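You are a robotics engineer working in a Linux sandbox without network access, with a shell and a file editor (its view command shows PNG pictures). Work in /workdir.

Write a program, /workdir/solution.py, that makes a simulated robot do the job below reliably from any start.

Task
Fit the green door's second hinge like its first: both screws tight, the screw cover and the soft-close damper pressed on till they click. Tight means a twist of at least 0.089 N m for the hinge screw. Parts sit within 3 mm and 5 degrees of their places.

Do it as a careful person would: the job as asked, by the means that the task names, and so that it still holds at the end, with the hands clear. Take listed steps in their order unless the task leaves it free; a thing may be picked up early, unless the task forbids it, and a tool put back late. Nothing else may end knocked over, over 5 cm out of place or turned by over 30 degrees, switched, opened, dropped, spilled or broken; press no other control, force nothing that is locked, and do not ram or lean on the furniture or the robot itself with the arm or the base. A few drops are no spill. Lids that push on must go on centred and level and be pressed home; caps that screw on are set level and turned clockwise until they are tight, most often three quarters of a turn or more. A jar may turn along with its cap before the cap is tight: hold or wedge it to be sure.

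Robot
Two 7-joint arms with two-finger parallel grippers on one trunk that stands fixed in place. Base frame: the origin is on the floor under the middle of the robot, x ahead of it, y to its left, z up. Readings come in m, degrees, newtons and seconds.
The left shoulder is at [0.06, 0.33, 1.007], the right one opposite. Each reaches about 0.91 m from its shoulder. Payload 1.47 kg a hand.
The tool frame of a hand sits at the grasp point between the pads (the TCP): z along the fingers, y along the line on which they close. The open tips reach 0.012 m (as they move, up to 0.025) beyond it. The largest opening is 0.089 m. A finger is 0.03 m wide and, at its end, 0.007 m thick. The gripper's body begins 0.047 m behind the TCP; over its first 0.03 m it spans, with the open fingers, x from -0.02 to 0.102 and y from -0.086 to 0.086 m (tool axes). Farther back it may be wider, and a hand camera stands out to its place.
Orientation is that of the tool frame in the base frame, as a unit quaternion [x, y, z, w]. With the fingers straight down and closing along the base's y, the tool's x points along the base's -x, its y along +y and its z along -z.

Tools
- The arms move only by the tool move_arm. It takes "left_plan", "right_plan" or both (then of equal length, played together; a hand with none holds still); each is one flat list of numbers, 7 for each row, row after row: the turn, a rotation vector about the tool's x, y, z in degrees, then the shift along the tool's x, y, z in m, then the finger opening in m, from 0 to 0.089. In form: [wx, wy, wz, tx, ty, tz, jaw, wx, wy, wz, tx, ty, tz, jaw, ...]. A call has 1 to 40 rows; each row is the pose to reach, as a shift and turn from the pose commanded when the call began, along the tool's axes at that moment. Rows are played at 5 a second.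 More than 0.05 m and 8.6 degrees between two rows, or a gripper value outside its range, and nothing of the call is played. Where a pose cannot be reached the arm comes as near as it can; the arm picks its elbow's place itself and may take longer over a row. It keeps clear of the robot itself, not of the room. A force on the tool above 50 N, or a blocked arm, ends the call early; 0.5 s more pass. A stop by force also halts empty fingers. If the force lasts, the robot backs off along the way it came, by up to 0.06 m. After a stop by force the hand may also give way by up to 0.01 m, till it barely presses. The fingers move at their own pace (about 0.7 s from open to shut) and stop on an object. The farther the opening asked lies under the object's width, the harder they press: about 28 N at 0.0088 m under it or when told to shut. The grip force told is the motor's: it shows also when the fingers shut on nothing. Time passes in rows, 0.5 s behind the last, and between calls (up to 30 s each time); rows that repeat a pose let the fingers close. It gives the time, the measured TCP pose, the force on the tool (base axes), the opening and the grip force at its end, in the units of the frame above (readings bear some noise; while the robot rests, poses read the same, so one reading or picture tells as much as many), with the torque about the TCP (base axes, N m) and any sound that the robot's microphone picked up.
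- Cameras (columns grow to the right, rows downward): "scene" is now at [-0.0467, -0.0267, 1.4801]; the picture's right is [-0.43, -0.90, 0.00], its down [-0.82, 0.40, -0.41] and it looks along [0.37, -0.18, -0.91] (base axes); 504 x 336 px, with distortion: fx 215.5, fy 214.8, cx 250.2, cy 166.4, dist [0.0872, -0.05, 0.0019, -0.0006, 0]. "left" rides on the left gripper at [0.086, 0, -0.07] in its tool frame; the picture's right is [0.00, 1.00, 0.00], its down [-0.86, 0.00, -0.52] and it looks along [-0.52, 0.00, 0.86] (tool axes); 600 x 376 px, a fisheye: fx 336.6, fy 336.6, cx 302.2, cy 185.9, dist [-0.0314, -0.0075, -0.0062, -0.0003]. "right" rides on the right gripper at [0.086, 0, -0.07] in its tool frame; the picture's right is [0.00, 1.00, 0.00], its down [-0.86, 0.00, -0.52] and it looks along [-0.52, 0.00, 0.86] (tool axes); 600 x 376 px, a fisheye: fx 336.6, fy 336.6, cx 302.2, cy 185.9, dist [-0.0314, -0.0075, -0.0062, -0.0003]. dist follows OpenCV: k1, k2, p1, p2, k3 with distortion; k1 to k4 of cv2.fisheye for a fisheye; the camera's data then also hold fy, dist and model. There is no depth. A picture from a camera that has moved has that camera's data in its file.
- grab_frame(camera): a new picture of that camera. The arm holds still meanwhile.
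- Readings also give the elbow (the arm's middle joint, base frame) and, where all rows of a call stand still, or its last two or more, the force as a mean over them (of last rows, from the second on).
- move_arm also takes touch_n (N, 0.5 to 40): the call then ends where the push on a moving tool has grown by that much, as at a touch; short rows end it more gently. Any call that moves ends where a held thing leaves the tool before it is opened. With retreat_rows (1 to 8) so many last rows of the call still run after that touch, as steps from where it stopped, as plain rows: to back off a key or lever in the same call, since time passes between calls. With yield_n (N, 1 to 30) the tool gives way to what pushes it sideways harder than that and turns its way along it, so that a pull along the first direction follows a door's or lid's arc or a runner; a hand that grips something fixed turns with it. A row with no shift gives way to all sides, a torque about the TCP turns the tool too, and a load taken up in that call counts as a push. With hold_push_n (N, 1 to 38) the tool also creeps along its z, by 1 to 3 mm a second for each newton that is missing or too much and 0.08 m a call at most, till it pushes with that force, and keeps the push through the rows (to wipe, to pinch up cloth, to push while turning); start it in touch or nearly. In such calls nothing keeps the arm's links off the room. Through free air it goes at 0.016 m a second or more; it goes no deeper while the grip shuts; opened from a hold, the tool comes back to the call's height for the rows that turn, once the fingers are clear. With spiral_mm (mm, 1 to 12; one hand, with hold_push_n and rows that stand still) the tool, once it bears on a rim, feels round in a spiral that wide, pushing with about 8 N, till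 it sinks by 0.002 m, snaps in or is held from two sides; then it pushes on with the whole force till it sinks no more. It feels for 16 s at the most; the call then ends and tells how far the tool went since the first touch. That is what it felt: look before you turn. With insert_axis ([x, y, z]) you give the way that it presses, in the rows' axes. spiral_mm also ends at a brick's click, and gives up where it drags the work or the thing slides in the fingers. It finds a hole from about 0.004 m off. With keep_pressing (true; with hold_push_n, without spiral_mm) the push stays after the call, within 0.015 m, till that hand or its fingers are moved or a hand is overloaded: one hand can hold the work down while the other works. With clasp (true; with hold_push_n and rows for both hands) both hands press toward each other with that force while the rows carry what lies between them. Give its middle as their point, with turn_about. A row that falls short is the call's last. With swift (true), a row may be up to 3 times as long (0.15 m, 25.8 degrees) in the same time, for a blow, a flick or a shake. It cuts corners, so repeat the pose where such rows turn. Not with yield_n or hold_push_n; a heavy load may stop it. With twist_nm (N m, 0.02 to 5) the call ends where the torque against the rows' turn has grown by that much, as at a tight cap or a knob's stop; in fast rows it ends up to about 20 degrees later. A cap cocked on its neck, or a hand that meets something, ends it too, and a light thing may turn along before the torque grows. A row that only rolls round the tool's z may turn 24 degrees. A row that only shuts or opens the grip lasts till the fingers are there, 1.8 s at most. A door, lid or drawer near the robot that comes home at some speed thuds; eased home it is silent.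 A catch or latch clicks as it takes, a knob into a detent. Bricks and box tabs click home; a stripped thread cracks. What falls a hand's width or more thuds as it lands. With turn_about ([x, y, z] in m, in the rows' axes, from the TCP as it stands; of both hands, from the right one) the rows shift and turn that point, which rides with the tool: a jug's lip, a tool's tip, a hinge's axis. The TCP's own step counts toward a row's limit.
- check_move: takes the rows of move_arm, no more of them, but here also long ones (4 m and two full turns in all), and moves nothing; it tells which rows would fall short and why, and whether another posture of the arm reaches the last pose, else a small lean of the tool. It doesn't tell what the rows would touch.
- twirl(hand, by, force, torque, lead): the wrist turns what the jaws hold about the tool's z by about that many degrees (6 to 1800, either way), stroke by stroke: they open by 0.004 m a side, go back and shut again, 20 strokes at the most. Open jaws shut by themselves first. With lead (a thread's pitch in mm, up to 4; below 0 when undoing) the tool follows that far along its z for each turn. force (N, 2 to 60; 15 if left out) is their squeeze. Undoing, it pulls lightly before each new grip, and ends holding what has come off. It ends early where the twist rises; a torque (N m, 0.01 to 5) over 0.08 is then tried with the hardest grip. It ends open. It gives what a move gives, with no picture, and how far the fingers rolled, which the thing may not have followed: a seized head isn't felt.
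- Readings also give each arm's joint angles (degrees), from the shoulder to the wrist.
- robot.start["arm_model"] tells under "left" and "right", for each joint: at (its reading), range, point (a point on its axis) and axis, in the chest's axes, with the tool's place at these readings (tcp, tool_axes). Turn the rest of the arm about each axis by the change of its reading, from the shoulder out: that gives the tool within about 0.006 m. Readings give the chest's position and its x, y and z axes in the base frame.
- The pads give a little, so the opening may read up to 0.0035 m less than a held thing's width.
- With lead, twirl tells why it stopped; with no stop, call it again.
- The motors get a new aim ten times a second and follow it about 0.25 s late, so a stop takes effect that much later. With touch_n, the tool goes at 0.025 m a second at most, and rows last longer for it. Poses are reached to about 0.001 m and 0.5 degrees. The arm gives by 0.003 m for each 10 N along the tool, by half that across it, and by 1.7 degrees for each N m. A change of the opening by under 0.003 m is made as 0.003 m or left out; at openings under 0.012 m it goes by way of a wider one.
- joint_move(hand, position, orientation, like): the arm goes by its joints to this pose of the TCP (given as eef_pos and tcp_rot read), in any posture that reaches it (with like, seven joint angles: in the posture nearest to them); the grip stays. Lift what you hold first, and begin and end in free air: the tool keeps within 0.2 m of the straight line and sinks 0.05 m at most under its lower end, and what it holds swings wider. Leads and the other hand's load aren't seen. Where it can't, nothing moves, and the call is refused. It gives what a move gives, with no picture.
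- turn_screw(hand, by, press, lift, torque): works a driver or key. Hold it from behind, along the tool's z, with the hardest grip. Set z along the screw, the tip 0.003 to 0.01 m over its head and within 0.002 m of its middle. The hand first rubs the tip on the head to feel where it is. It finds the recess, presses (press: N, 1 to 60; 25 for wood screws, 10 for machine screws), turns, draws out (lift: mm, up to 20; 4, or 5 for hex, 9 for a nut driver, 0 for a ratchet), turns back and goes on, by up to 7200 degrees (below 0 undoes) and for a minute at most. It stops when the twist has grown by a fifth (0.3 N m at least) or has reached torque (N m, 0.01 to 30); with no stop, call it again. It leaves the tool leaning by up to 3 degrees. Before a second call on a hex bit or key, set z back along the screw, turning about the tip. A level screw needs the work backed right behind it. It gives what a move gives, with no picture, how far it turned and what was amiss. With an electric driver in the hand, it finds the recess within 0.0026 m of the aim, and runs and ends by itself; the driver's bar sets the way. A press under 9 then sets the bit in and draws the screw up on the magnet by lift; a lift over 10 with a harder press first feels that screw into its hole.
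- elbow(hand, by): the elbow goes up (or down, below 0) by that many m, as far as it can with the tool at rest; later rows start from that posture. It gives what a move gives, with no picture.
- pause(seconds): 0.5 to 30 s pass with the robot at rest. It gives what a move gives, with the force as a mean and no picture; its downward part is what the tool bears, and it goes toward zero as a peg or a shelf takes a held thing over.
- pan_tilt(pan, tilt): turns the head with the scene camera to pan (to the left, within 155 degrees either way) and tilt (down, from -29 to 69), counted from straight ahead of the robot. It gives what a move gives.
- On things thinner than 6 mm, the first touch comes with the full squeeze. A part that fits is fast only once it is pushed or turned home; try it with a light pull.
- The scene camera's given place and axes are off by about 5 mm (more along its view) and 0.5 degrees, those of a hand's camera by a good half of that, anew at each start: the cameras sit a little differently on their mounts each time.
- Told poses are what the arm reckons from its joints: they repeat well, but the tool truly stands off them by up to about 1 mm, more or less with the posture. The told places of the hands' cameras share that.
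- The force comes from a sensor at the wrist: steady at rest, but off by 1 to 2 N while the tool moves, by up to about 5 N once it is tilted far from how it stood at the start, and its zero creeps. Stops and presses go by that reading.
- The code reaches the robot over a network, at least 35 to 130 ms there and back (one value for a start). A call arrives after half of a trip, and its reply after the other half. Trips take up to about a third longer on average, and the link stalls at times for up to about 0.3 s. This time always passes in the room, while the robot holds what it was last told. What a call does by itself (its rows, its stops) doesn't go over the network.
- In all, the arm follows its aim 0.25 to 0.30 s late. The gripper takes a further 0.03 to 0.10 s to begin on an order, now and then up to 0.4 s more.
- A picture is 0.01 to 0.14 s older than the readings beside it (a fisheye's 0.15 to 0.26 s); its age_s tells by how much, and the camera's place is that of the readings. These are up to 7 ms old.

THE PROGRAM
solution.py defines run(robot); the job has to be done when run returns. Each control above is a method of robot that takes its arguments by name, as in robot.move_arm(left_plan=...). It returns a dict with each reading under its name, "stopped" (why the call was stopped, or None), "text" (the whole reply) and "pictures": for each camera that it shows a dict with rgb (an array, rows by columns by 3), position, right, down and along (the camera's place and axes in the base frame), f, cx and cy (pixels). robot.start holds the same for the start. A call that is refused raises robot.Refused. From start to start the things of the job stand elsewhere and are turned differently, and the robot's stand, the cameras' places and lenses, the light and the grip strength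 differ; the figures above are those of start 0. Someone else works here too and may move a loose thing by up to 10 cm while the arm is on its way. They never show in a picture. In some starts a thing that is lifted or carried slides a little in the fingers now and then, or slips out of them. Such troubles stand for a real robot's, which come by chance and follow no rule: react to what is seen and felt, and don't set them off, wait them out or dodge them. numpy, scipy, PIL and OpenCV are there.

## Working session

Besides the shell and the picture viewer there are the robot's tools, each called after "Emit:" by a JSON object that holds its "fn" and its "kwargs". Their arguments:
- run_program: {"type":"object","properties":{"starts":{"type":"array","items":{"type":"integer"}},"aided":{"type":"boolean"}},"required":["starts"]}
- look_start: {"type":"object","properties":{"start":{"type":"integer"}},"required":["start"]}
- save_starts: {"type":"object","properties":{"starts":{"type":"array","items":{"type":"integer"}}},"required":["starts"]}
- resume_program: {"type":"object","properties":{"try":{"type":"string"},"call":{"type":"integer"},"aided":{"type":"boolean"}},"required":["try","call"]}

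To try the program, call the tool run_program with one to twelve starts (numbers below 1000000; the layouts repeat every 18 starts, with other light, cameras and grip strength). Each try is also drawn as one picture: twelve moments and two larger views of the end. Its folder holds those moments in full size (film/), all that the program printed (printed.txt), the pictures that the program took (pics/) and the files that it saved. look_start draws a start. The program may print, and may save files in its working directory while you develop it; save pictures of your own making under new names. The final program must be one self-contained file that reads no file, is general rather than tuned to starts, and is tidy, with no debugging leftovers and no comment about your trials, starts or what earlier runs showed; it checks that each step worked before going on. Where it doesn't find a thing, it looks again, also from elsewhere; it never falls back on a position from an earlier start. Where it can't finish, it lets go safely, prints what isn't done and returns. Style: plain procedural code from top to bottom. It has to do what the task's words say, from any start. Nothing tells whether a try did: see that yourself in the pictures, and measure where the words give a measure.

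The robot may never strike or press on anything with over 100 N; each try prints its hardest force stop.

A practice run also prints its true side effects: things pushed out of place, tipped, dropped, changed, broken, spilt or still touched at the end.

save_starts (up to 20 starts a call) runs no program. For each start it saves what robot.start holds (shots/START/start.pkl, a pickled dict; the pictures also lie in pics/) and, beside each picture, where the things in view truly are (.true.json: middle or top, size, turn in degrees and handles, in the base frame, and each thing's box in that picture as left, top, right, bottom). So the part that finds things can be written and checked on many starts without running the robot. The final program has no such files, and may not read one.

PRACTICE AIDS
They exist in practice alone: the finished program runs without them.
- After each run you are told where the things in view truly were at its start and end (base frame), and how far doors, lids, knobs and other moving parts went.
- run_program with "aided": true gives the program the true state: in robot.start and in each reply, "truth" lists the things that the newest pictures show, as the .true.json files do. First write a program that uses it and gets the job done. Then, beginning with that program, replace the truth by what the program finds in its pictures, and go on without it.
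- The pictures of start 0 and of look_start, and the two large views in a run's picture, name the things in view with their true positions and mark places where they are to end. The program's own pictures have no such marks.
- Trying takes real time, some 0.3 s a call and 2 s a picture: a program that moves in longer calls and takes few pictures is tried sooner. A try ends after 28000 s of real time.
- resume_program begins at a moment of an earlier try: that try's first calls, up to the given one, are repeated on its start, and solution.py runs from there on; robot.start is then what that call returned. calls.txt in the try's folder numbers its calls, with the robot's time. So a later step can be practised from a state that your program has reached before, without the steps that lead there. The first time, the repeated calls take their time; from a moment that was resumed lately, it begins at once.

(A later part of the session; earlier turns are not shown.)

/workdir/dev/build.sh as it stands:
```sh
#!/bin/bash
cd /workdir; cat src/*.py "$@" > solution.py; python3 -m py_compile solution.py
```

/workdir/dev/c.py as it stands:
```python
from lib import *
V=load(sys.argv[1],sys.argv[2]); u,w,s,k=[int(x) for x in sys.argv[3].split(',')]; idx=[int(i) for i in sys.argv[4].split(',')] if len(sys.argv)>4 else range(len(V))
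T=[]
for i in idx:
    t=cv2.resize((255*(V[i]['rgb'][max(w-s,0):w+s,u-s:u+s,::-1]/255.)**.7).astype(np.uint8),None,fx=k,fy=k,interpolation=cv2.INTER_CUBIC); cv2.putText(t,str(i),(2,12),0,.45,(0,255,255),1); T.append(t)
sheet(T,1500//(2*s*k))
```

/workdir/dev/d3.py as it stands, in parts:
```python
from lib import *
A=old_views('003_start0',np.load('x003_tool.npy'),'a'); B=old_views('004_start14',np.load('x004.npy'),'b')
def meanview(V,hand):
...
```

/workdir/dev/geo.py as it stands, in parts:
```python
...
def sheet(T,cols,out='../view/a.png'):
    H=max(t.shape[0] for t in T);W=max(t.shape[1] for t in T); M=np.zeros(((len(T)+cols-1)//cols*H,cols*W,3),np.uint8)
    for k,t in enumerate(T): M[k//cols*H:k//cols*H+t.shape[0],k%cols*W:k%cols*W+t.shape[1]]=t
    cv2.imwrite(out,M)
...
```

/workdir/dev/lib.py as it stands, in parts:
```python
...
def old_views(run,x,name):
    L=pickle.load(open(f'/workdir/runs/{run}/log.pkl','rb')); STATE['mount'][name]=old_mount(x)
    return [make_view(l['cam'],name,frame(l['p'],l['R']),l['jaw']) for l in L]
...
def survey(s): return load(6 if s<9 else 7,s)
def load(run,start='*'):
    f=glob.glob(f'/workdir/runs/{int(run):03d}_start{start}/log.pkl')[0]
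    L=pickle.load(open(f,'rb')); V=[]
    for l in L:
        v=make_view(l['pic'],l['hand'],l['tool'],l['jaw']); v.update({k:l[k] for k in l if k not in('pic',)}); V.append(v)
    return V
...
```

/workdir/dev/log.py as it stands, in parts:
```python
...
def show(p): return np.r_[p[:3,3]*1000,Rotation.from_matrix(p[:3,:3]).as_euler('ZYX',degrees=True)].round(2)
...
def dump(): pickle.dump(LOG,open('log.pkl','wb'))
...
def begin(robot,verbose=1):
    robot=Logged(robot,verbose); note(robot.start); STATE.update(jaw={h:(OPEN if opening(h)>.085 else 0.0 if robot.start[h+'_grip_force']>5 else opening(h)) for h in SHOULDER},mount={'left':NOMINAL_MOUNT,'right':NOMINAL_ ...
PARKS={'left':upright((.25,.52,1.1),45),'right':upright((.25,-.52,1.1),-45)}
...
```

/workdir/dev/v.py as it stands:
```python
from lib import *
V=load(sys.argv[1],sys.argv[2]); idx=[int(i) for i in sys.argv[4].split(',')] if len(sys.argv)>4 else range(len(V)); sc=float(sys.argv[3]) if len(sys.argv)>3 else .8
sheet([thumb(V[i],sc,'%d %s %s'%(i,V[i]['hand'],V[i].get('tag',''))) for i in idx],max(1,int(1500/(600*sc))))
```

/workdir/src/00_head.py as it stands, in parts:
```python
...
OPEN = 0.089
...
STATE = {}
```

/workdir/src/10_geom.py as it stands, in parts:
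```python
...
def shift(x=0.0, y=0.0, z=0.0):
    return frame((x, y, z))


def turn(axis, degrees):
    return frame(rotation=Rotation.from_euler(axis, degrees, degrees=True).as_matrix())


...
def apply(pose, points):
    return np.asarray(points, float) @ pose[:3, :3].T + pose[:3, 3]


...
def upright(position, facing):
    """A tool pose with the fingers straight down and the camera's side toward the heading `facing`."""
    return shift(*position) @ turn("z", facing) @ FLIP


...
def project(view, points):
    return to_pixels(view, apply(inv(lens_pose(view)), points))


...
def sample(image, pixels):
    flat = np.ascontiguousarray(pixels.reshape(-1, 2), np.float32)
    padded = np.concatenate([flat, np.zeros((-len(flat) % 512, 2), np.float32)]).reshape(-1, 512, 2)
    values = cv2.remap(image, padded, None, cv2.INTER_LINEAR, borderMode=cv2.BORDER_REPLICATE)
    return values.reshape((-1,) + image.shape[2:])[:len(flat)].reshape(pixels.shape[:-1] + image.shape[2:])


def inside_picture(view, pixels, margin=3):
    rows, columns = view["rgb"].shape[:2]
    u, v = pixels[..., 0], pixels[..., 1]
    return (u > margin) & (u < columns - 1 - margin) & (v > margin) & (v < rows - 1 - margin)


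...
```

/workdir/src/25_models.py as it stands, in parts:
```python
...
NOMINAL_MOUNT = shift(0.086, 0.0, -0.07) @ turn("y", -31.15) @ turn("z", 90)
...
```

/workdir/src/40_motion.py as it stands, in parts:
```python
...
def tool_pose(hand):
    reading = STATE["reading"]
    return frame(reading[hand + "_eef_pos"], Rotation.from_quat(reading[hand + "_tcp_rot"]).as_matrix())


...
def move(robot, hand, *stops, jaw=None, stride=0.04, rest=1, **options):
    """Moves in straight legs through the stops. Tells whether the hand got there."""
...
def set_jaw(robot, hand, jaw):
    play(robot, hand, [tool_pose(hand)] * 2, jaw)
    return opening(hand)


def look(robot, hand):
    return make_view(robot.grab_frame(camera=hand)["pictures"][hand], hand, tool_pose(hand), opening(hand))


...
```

Emit:
{"fn": "resume_program", "kwargs": {"try": "021_start0", "call": 87, "aided": true}}

```text
start 0: the program ran to its end; ended at 226 s after 48 calls; force stops 0; side effects: none; picture: runs/022_start0/film.png
truly, at the start (base frame, m): loose cup hinge middle [0.297, -0.238, 0.752], turned -15.0 degrees; hinge screw middle [0.351, -0.068, 0.743], turned -113.0 degrees; hinge screw middle [0.357, -0.134, 0.743], turned -34.0 degrees; hinge screw cover middle [0.274, -0.059, 0.745], turned 12.0 degrees; soft-close damper middle [0.282, 0.062, 0.751], turned 137.0 degrees; electric cross screwdriver middle [0.469, -0.235, 0.899], turned -91.0 degrees; way bar (green end pushed in: it drives in; red: o middle [0.464, -0.235, 0.848], slid to 0.005 (shut -0.005, open 0.005); electric cross screwdriver shaft middle [0.47, -0.235, 0.795], turned to 0.0 degrees (shut 0.0, open 360.0); tool block middle [0.47, -0.235, 0.775], turned -91.0 degrees; hinge leaflet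 middle [0.709, -0.015, 0.873], turned -90.0 degrees; handover label middle [0.433, 0.335, 0.8], turned -90.0 degrees; label feeder middle [0.473, 0.335, 0.77], turned -90.0 degrees
truly, at the end (base frame, m): loose cup hinge middle [0.388, -0.054, 0.767], turned -91.0 degrees; hinge screw middle [0.351, -0.068, 0.743], turned -113.0 degrees; hinge screw cover middle [0.427, -0.054, 0.771], turned -90.0 degrees; soft-close damper middle [0.38, -0.054, 0.785], turned -90.0 degrees; way bar (green end pushed in: it drives in; red: o middle [0.465, -0.234, 0.849], slid to 0.005 (shut -0.005, open 0.005); electric cross screwdriver middle [0.471, -0.233, 0.899], turned -88.0 degrees; electric cross screwdriver shaft middle [0.469, -0.235, 0.795], turned to -1427.6 degrees (shut 0.0, open 360.0); tool block middle [0.469, -0.235, 0.775], turned -91.0 degrees; hinge leaflet middle [0.709, -0.015, 0.873], turned -90.0 degrees; handover box right front ear middle [0.277, 0.508, 0.741], turned to -0.0 degrees (shut 90.0, open 0.0); handover box front wall middle [0.276, 0.61, 0.741], turned to 0.0 degrees (shut 90.0, open 0.0); handover box right outer wall middle [0.357, 0.497, 0.741], turned to -0.0 degrees (shut 90.0, open 0.0); handover box right wall top middle [0.357, 0.464, 0.741], turned to -0.0 degrees (shut 90.0, open 0.0); handover box right inner wall middle [0.357, 0.432, 0.741], turned to -0.0 degrees (shut 90.0, open 0.0); handover box middle [0.357, 0.61, 0.741], turned -90.0 degrees; handover label middle [0.433, 0.335, 0.8], turned -90.0 degrees
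truly, parts that move: way bar (green end pushed in: it drives in; red: o slides from -5 (shut) to 5 (open) mm: 5 at the start, 5 to 5 on the way, 5 at the end; electric cross screwdriver shaft turns from 0 (shut) to 360 (open) degrees: 0 at the start, -1427.6 to 0 on the way, -1427.6 at the end; handover box right front ear turns from 90 (shut) to 0 (open) degrees: -0 at the start, -0 to -0 on the way, -0 at the end; handover box front wall turns from 90 (shut) to 0 (open) degrees: 0 at the start, 0 to 0 on the way, 0 at the end; handover box right outer wall turns from 90 (shut) to 0 (open) degrees: -0 at the start, -0 to -0 on the way, -0 at the end; handover box right wall top turns from 90 (shut) to 0 (open) degrees: -0 at the start, -0 to -0 on the way, -0 at the end; handover box right inner wall turns from 90 (shut) to 0 (open) degrees: -0 at the start, -0 to -0 on the way, -0 at the end; handover box right back ear turns from 90 (shut) to 0 (open) degrees: 0 at the start, 0 to 0 on the way, 0 at the end
rue} p[426.1 -53.5 785.9] f-0 tilt0.3 F[-4.7 -3.  22.7] T[-0.18  0.12 -0.08] jaw62.5 g28 
#22 pic 9 right 
[([0.427, -0.053, 0.771], 4, -90.0)]
#23 t199 move_arm r {'hold_push_n': 30, 'keep_pressing': True} p[426.8 -53.5 784.4] f-1 tilt0.5 F[-6.9 -2.6 30.5] T[-0.47  0.2  -0.11] jaw62.5 g28 
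#24 pic 10 right 
[([0.427, -0.053, 0.771], 5, -90.0)]
#25 t200 move_arm r  p[426.8 -53.5 784.4] f-1 tilt0.5 F[-5.1 -1.7 25.5] T[-0.44  0.16 -0.13] jaw62.5 g27 
#26 pic 11 right 
[([0.427, -0.053, 0.771], 5, -90.0)]
#27 t202 move_arm r  p[426.9 -53.8 784.5] f-1 tilt0.6 F[0.  0.3 0.3] T[-0.02 -0.02 -0.01] jaw72.4 g0 
#28 t204 move_arm r  p[423.8 -55.1 823.5] f-0 tilt0.1 F[0.2 0.2 0.2] T[-0.01  0.   -0.02] jaw72.4 g0 
#29 pic 12 right 
[([0.427, -0.054, 0.771], 5, -90.0)]
#30 t206 move_arm r  p[286.5  67.6 820.3] f47 tilt0.2 F[0.4 0.2 0.1] T[-0.02  0.03 -0.01] jaw40.3 g0 
#31 pic 13 right 
[([0.282, 0.062, 0.751], 0, 137.0)]
#32 t209 move_arm r {'touch_n': 3} p[287.   67.2 771.9] f47 tilt0.3 F[0.1 0.1 0.1] T[ 0.02 -0.02 -0.01] jaw40.3 g0 
#33 t210 move_arm r  p[287.   67.1 772. ] f47 tilt0.3 F[0.  0.1 0.1] T[ 0.01 -0.01 -0.01] jaw22.3 g28 
#34 pic 14 right 
[([0.282, 0.062, 0.751], 0, 137.0)]
#35 t215 move_arm r  p[373.9 -55.3 822.4] f180 tilt0.1 F[ 0.6 -0.4  0. ] T[0.08 0.05 0.01] jaw22.3 g28 
#36 pic 15 right 
[([0.381, -0.055, 0.801], 0, -90.0)]
#37 t217 move_arm r {'touch_n': 3} p[373.7 -55.2 814.9] f180 tilt0.3 F[0.1 0.2 1.2] T[-0.03 -0.01  0.  ] jaw22.3 g27 stopped in row 1 (right hand): the force on the tool changed by as muc
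#38 pic 16 right 
[([0.381, -0.055, 0.794], 0, -90.0)]
#39 t219 move_arm r {'hold_push_n': 8, 'keep_pressing': True} p[373.8 -54.5 812.3] f180 tilt0.0 F[0.6 2.4 0.7] T[ 0.04 -0.04 -0.05] jaw22.3 g28 
#40 pic 17 right 
[([0.381, -0.055, 0.791], 0, -90.0)]
#41 t221 move_arm r {'hold_push_n': 15, 'keep_pressing': True} p[373.2 -54.3 806.1] f180 tilt0.3 F[-5.  0. 13.] T[-0.13  0.1  -0.05] jaw22.0 g28 
     {'heard': 'snap'}
#42 pic 18 right 
[([0.38, -0.054, 0.785], 0, -90.0)]
#43 t222 move_arm r  p[373.2 -54.3 806.1] f180 tilt0.3 F[-4.   0.9  9.8] T[-0.1   0.09 -0.05] jaw22.0 g28 
#44 pic 19 right 
[([0.38, -0.054, 0.785], 0, -90.0)]
#45 t224 move_arm r  p[373.1 -54.3 806.1] f180 tilt0.3 F[0.2 0.3 0.2] T[-0.01 -0.01 -0.01] jaw40.3 g0 
#46 t226 move_arm r  p[373.6 -55.4 853. ] f180 tilt0.3 F[ 0.3  0.5 -0.2] T[-0.05  0.01 -0.01] jaw40.3 g0 
#47 pic 20 right 
[([0.38, -0.054, 0.785], 0, -90.0)]
#48 pic 21 right 
[([0.388, -0.054, 0.767], 0, -91.0)]
```

```bash
cd /workdir && grep -v ' pic ' runs/022_start0/printed.txt | cut -c1-190 | head -40; cd dev; python3 v.py 22 0 .6
```

```text
#1 t172 move_arm r  p[ 469.9 -234.1  997.5] f-1 tilt0.1 F[ 0.1  0.1 -3. ] T[-0.01  0.   -0.01] jaw41.9 g28 
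[([0.469, -0.235, 0.775], 0, -91.0)]
#3 t174 move_arm r {'touch_n': 3} p[ 470.6 -234.2  980.8] f-1 tilt0.2 F[-0.1 -0.1 -2.9] T[-0.01  0.07 -0.01] jaw41.9 g28 stopped in row 1 (right hand): the force on the tool changed by as mu
[([0.469, -0.235, 0.775], 0, -91.0)]
#5 t175 move_arm r  p[ 470.1 -233.8  981.3] f-1 tilt0.2 F[0.  0.  0.3] T[ 0.01 -0.02  0.  ] jaw69.7 g0 
#6 t179 move_arm r  p[329.6 -59.6 998.8] f102 tilt0.3 F[0.  0.1 0. ] T[ 0.   -0.04 -0.01] jaw69.7 g0 
[([0.471, -0.233, 0.899], 2, -88.0)]
#8 t181 move_arm r  p[273.3 -57.9 800.7] f102 tilt0.1 F[ 0.6 -0.1  0.3] T[0.03 0.05 0.  ] jaw72.4 g0 
[([0.274, -0.059, 0.745], 0, 12.0)]
#10 t184 move_arm r {'touch_n': 3} p[274.1 -59.8 761.7] f102 tilt0.1 F[0.  0.  0.5] T[ 0.01 -0.03 -0.01] jaw72.4 g0 
#11 t185 move_arm r  p[274.  -59.9 761.7] f102 tilt0.1 F[0.  0.  0.6] T[ 0.01 -0.02 -0.01] jaw61.9 g28 
[([0.274, -0.059, 0.745], 0, 12.0)]
#13 t190 move_arm r  p[424.1 -54.4 797.8] f0 tilt0.1 F[0.  0.2 0.3] T[-0.03 -0.02 -0.02] jaw61.9 g28 
[([0.425, -0.054, 0.781], 0, -90.0)]
#15 t191 move_arm r {'touch_n': 3} p[424.1 -54.3 789.6] f-0 tilt0.1 F[0.1 0.1 0.8] T[-0.05 -0.01 -0.02] jaw61.9 g27 stopped in row 2 (right hand): the force on the tool changed by as muc
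[([0.425, -0.054, 0.773], 0, -90.0)]
#17 t193 move_arm r {'hold_push_n': 8, 'keep_pressing': True} p[424.6 -54.  789.4] f-0 tilt0.3 F[-2.4 -1.   8.3] T[-0.21  0.09 -0.08] jaw61.9 g28 
[([0.426, -0.054, 0.773], 0, -90.0)]
#19 t195 move_arm r {'hold_push_n': 15, 'keep_pressing': True} p[424.9 -53.8 789.4] f-0 tilt0.5 F[-2.7 -0.9 14.4] T[-0.39  0.13 -0.09] jaw61.9 g28 
[([0.426, -0.054, 0.773], 1, -90.0)]
#21 t197 move_arm r {'hold_push_n': 22, 'keep_pressing': True} p[426.1 -53.5 785.9] f-0 tilt0.3 F[-4.7 -3.  22.7] T[-0.18  0.12 -0.08] jaw62.5 g28 
[([0.427, -0.053, 0.771], 4, -90.0)]
#23 t199 move_arm r {'hold_push_n': 30, 'keep_pressing': True} p[426.8 -53.5 784.4] f-1 tilt0.5 F[-6.9 -2.6 30.5] T[-0.47  0.2  -0.11] jaw62.5 g28 
[([0.427, -0.053, 0.771], 5, -90.0)]
#25 t200 move_arm r  p[426.8 -53.5 784.4] f-1 tilt0.5 F[-5.1 -1.7 25.5] T[-0.44  0.16 -0.13] jaw62.5 g27 
[([0.427, -0.053, 0.771], 5, -90.0)]
#27 t202 move_arm r  p[426.9 -53.8 784.5] f-1 tilt0.6 F[0.  0.3 0.3] T[-0.02 -0.02 -0.01] jaw72.4 g0 
#28 t204 move_arm r  p[423.8 -55.1 823.5] f-0 tilt0.1 F[0.2 0.2 0.2] T[-0.01  0.   -0.02] jaw72.4 g0 
[([0.427, -0.054, 0.771], 5, -90.0)]
#30 t206 move_arm r  p[286.5  67.6 820.3] f47 tilt0.2 F[0.4 0.2 0.1] T[-0.02  0.03 -0.01] jaw40.3 g0 
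[([0.282, 0.062, 0.751], 0, 137.0)]
#32 t209 move_arm r {'touch_n': 3} p[287.   67.2 771.9] f47 tilt0.3 F[0.1 0.1 0.1] T[ 0.02 -0.02 -0.01] jaw40.3 g0 
#33 t210 move_arm r  p[287.   67.1 772. ] f47 tilt0.3 F[0.  0.1 0.1] T[ 0.01 -0.01 -0.01] jaw22.3 g28 
[([0.282, 0.062, 0.751], 0, 137.0)]
#35 t215 move_arm r  p[373.9 -55.3 822.4] f180 tilt0.1 F[ 0.6 -0.4  0. ] T[0.08 0.05 0.01] jaw22.3 g28 
[([0.381, -0.055, 0.801], 0, -90.0)]
#37 t217 move_arm r {'touch_n': 3} p[373.7 -55.2 814.9] f180 tilt0.3 F[0.1 0.2 1.2] T[-0.03 -0.01  0.  ] jaw22.3 g27 stopped in row 1 (right hand): the force on the tool changed by as muc
[([0.381, -0.055, 0.794], 0, -90.0)]
#39 t219 move_arm r {'hold_push_n': 8, 'keep_pressing': True} p[373.8 -54.5 812.3] f180 tilt0.0 F[0.6 2.4 0.7] T[ 0.04 -0.04 -0.05] jaw22.3 g28 
[([0.381, -0.055, 0.791], 0, -90.0)]
```

View /workdir/view/a.png

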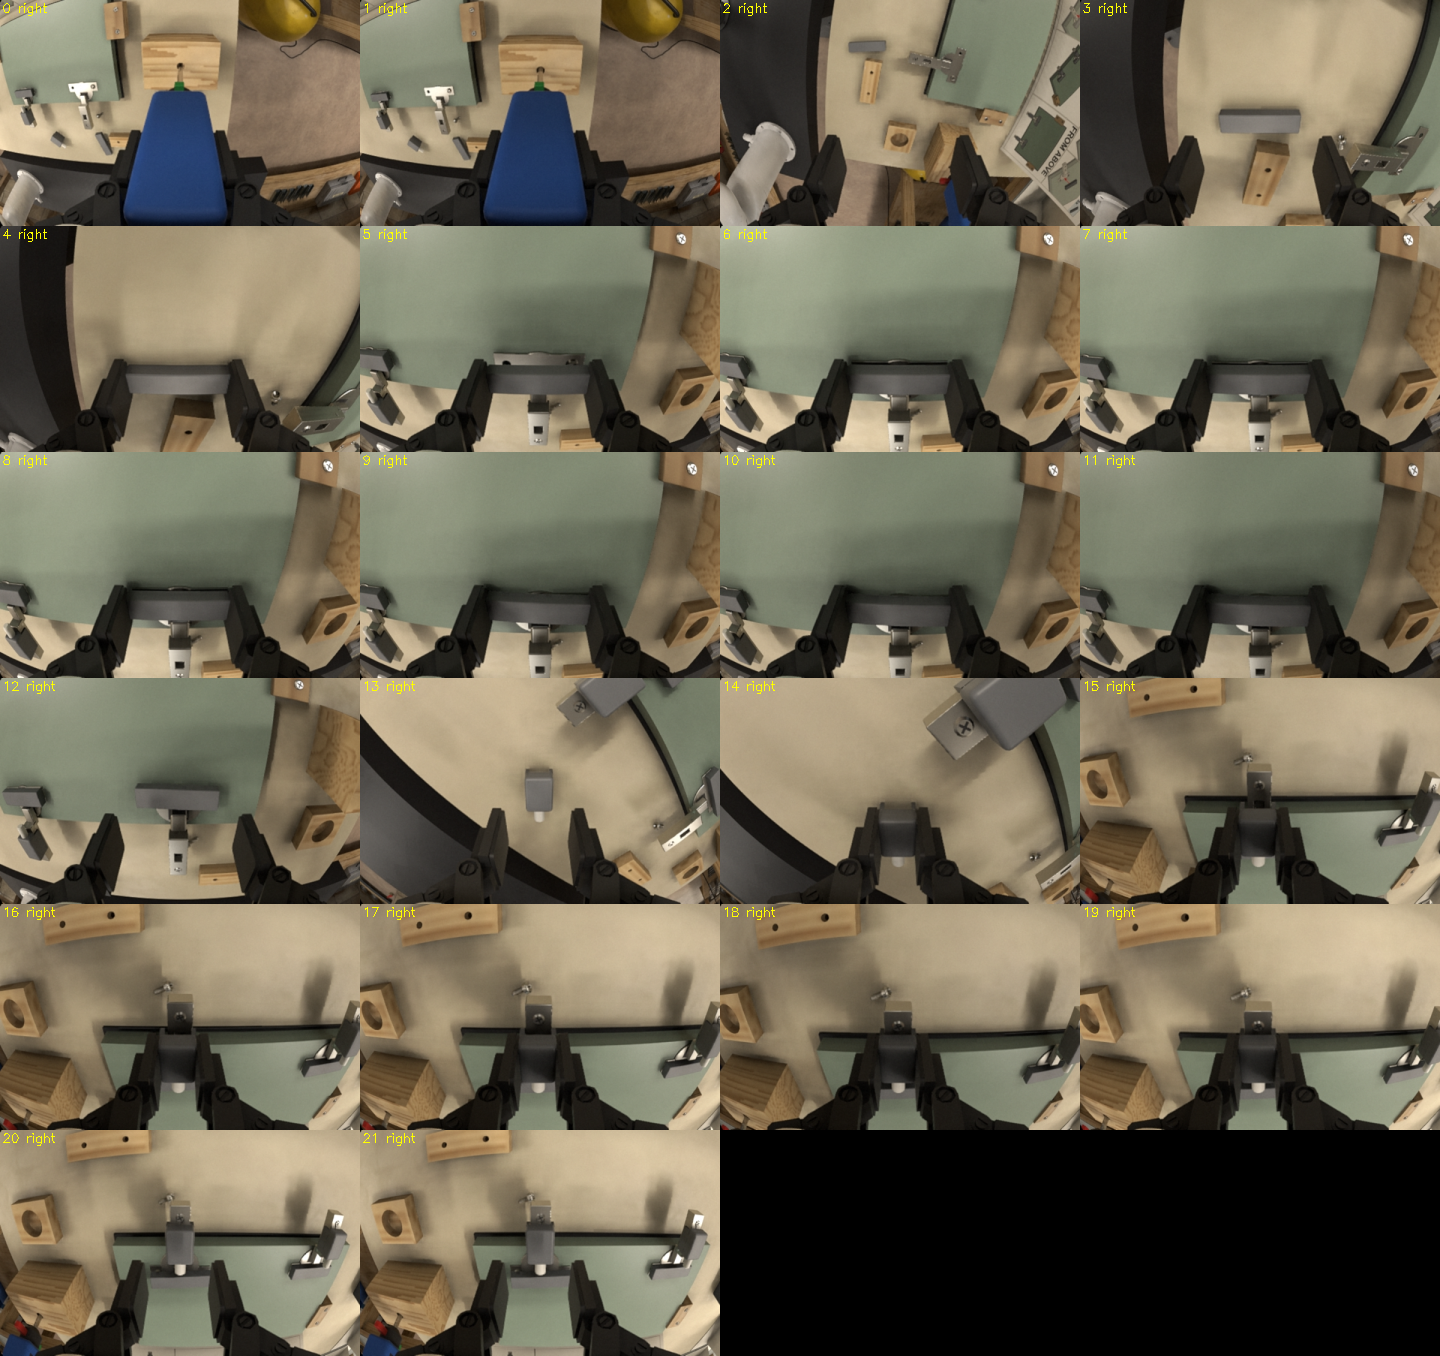

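```bash
cd /workdir
cat > dev/ex4.py <<'E'
def run(robot):
    robot=begin(robot,0)
    try: go(robot)
    finally: dump()
def go(robot):
    h='right'
    def present():
        A=upright((.36,-.10,.90),110); move(robot,h,upright((.3,-.059,.90),102),A,A@turn('y',80))
        c=apply(tool_pose(h),[0,0,.02])
        for f,t,d in((100,-45,.15),(75,-40,.15),(125,-40,.15)):
            L=upright((0,0,0),f)@turn('y',t); M=L@NOMINAL_MOUNT; L[:3,3]=c-d*(M[:3,2]-.15*M[:3,1])-M[:3,3]
            print(move(robot,'left',upright((.36,.15,1.0),f),L),show(L)); look(robot,'left')
        move(robot,'left',upright((.36,.15,1.0),90),PARKS['left']); move(robot,h,A)
    set_jaw(robot,'left',OPEN); P=tool_pose(h)
    present()
    move(robot,h,shift(0,0,.05)@P,P); set_jaw(robot,h,.072); move(robot,h,shift(0,0,.08)@P)
    D=shift(.282,.062,.74)@turn('z',227)@shift(-.0068); f=47; c=D[:3,3]
    move(robot,h,upright((c[0],c[1],.84),f),jaw=.04)
    move(robot,h,upright((c[0],c[1],.74+.0253+.011),f),touch_n=3); set_jaw(robot,h,0); move(robot,h,upright((c[0],c[1],.9),f))
    present()
E
dev/build.sh dev/log.py dev/ex4.py
```

```text
(no output)
```

Emit:
{"fn": "resume_program", "kwargs": {"try": "022_start0", "call": 99}}

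```text
start 0: the program ran to its end; ended at 252 s after 26 calls; force stops 0; side effects: dh damper is still touched; picture: runs/023_start0/film.png
truly, at the start (base frame, m): loose cup hinge middle [0.297, -0.238, 0.752], turned -15.0 degrees; hinge screw middle [0.351, -0.068, 0.743], turned -113.0 degrees; hinge screw middle [0.357, -0.134, 0.743], turned -34.0 degrees; hinge screw cover middle [0.274, -0.059, 0.745], turned 12.0 degrees; soft-close damper middle [0.282, 0.062, 0.751], turned 137.0 degrees; electric cross screwdriver middle [0.469, -0.235, 0.899], turned -91.0 degrees; way bar (green end pushed in: it drives in; red: o middle [0.464, -0.235, 0.848], slid to 0.005 (shut -0.005, open 0.005); electric cross screwdriver shaft middle [0.47, -0.235, 0.795], turned to 0.0 degrees (shut 0.0, open 360.0); tool block middle [0.47, -0.235, 0.775], turned -91.0 degrees; hinge leaflet middle [0.709, -0.015, 0.873], turned -90.0 degrees; handover label middle [0.433, 0.335, 0.8], turned -90.0 degrees; label feeder middle [0.473, 0.335, 0.77], turned -90.0 degrees
truly, at the end (base frame, m): loose cup hinge middle [0.388, -0.054, 0.767], turned -91.0 degrees; hinge screw middle [0.351, -0.068, 0.743], turned -113.0 degrees; hinge screw middle [0.424, -0.077, 0.76], turned 40.0 degrees; hinge screw cover middle [0.273, -0.059, 0.745], turned 12.0 degrees; soft-close damper middle [0.362, -0.106, 0.876], turned -160.0 degrees; electric cross screwdriver middle [0.472, -0.232, 0.899], turned -80.0 degrees; way bar (green end pushed in: it drives in; red: o middle [0.466, -0.234, 0.849], slid to 0.005 (shut -0.005, open 0.005); tool block middle [0.469, -0.235, 0.775], turned -91.0 degrees; handover box right front ear middle [0.277, 0.508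, 0.741], turned to -0.0 degrees (shut 90.0, open 0.0); hinge leaflet middle [0.709, -0.015, 0.873], turned -90.0 degrees; handover box front wall middle [0.276, 0.61, 0.741], turned to 0.0 degrees (shut 90.0, open 0.0); handover box right outer wall middle [0.357, 0.497, 0.741], turned to -0.0 degrees (shut 90.0, open 0.0); handover box right wall top middle [0.357, 0.464, 0.741], turned to -0.0 degrees (shut 90.0, open 0.0); handover box right inner wall middle [0.357, 0.432, 0.741], turned to -0.0 degrees (shut 90.0, open 0.0); handover box middle [0.357, 0.61, 0.741], turned -90.0 degrees; handover label middle [0.433, 0.335, 0.8], turned -90.0 degrees
truly, parts that move: way bar (green end pushed in: it drives in; red: o slides from -5 (shut) to 5 (open) mm: 5 at the start, 5 to 5 on the way, 5 at the end; electric cross screwdriver shaft turns from 0 (shut) to 360 (open) degrees: 0 at the start, -1427.6 to 0 on the way, -1427.6 at the end; handover box right front ear turns from 90 (shut) to 0 (open) degrees: -0 at the start, -0 to -0 on the way, -0 at the end; handover box front wall turns from 90 (shut) to 0 (open) degrees: 0 at the start, 0 to 0 on the way, 0 at the end; handover box right outer wall turns from 90 (shut) to 0 (open) degrees: -0 at the start, -0 to -0 on the way, -0 at the end; handover box right wall top turns from 90 (shut) to 0 (open) degrees: -0 at the start, -0 to -0 on the way, -0 at the end; handover box right inner wall turns from 90 (shut) to 0 (open) degrees: -0 at the start, -0 to -0 on the way, -0 at the end; handover box right back ear turns from 90 (shut) to 0 (open) degrees: 0 at the start, 0 to 0 on the way, 0 at the end
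True [348.29 -51.29 966.9  100.    45.   180.  ]
True [359.65 -57.78 969.25  75.    40.   180.  ]
True [339.83 -61.28 969.25 125.    40.   180.  ]
True [348.23 -51.12 966.04 100.    45.   180.  ]
True [359.59 -57.61 968.39  75.    40.   180.  ]
True [339.77 -61.11 968.39 125.    40.   180.  ]
```

```bash
cd /workdir/dev; python3 c.py 23 0 300,230,82,3
```

```text
(no output)
```

View /workdir/view/a.png

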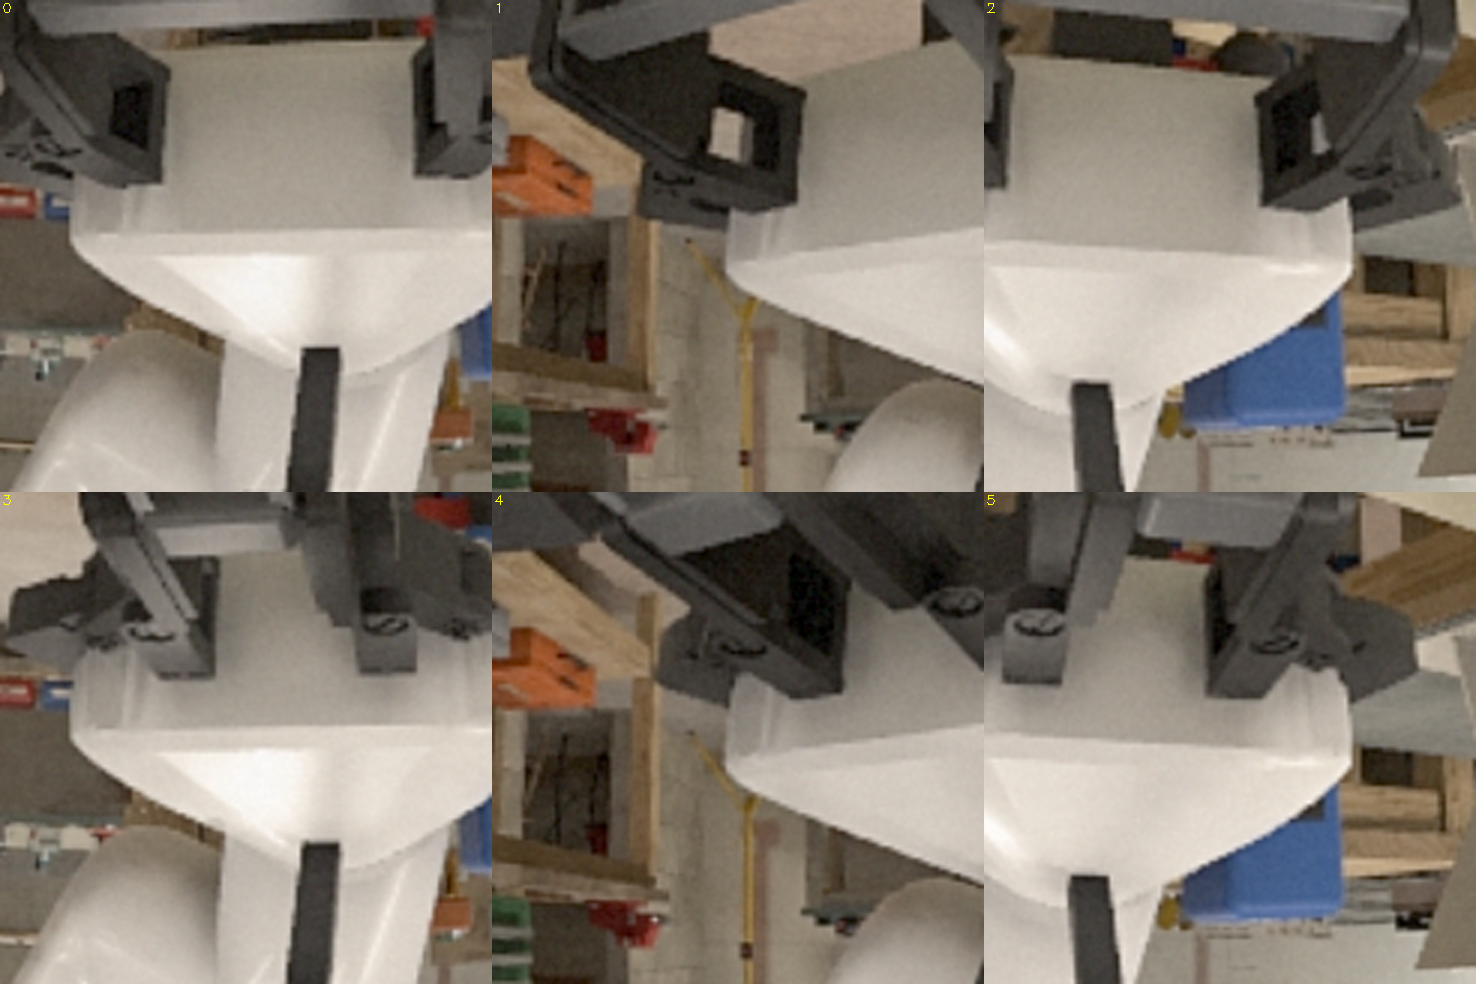

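```bash
cd /workdir/dev; sed -i 's|\*\*.7)|**(float(sys.argv[5]) if len(sys.argv)>5 else .7))|' c.py; python3 c.py 23 0 300,120,82,3 0,1,2,3,4,5 .5
```

```text
(no output)
```

View /workdir/view/a.png

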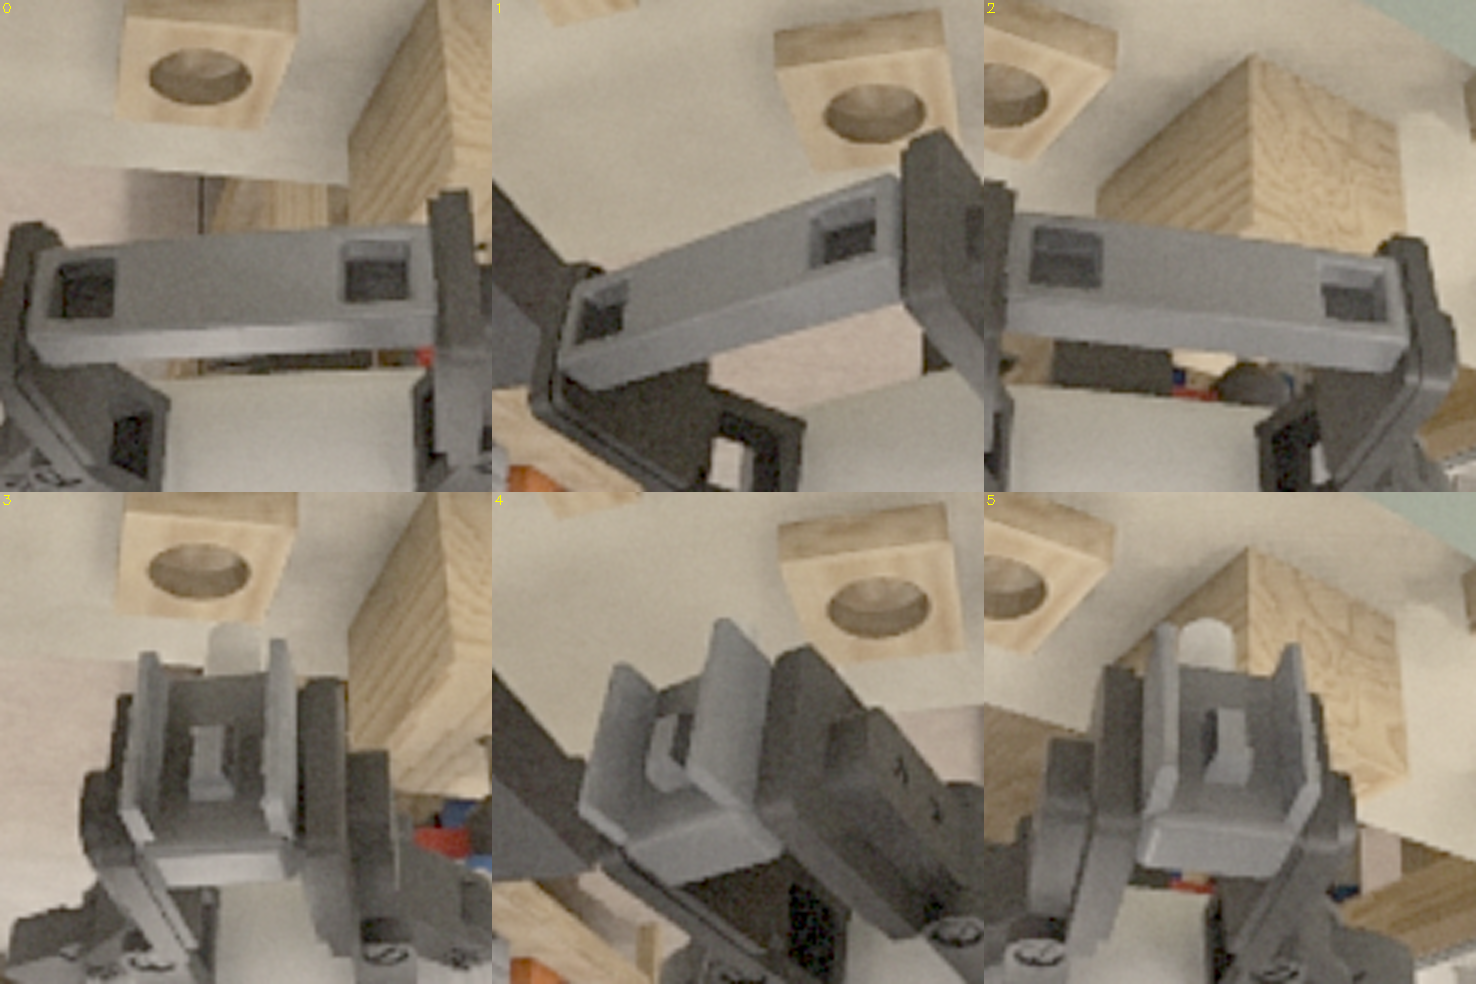

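```bash
cd /workdir/dev
cat > t.py <<'E'
from lib import *
A=old_views('003_start0',np.load('x003_tool.npy'),'a'); B=old_views('004_start14',np.load('x004.npy'),'b')
def ortho(v,z,x0=.16,x1=.66,y0=-.40,y1=.30,res=.0005):
    X,Y=np.meshgrid(np.arange(x1,x0,-res),np.arange(y1,y0,-res),indexing='ij'); px=project(v,np.stack([X,Y,X*0+z],-1))
    im=sample(v['rgb'],px)*inside_picture(v,px)[...,None]; im=im[:,:,::-1].copy()
    for x in np.arange(.2,.66,.05):
        i=int(round((x1-x)/res)); im[i]=im[i]//2+np.array([100,100,0],np.uint8); cv2.putText(im,'%.2f'%x,(2,i),0,.4,(0,255,255),1)
    for y in np.arange(-.35,.3,.05):
        j=int(round((y1-y)/res)); im[:,j]=im[:,j]//2+np.array([100,100,0],np.uint8); cv2.putText(im,'%.2f'%y,(j,12),0,.4,(0,255,255),1)
    return im
STATE['mount']['right']=STATE['mount']['a']
V=survey(0)
sheet([ortho(V[2],.762)],1)
E
python3 t.py
```

```text
(no output)
```

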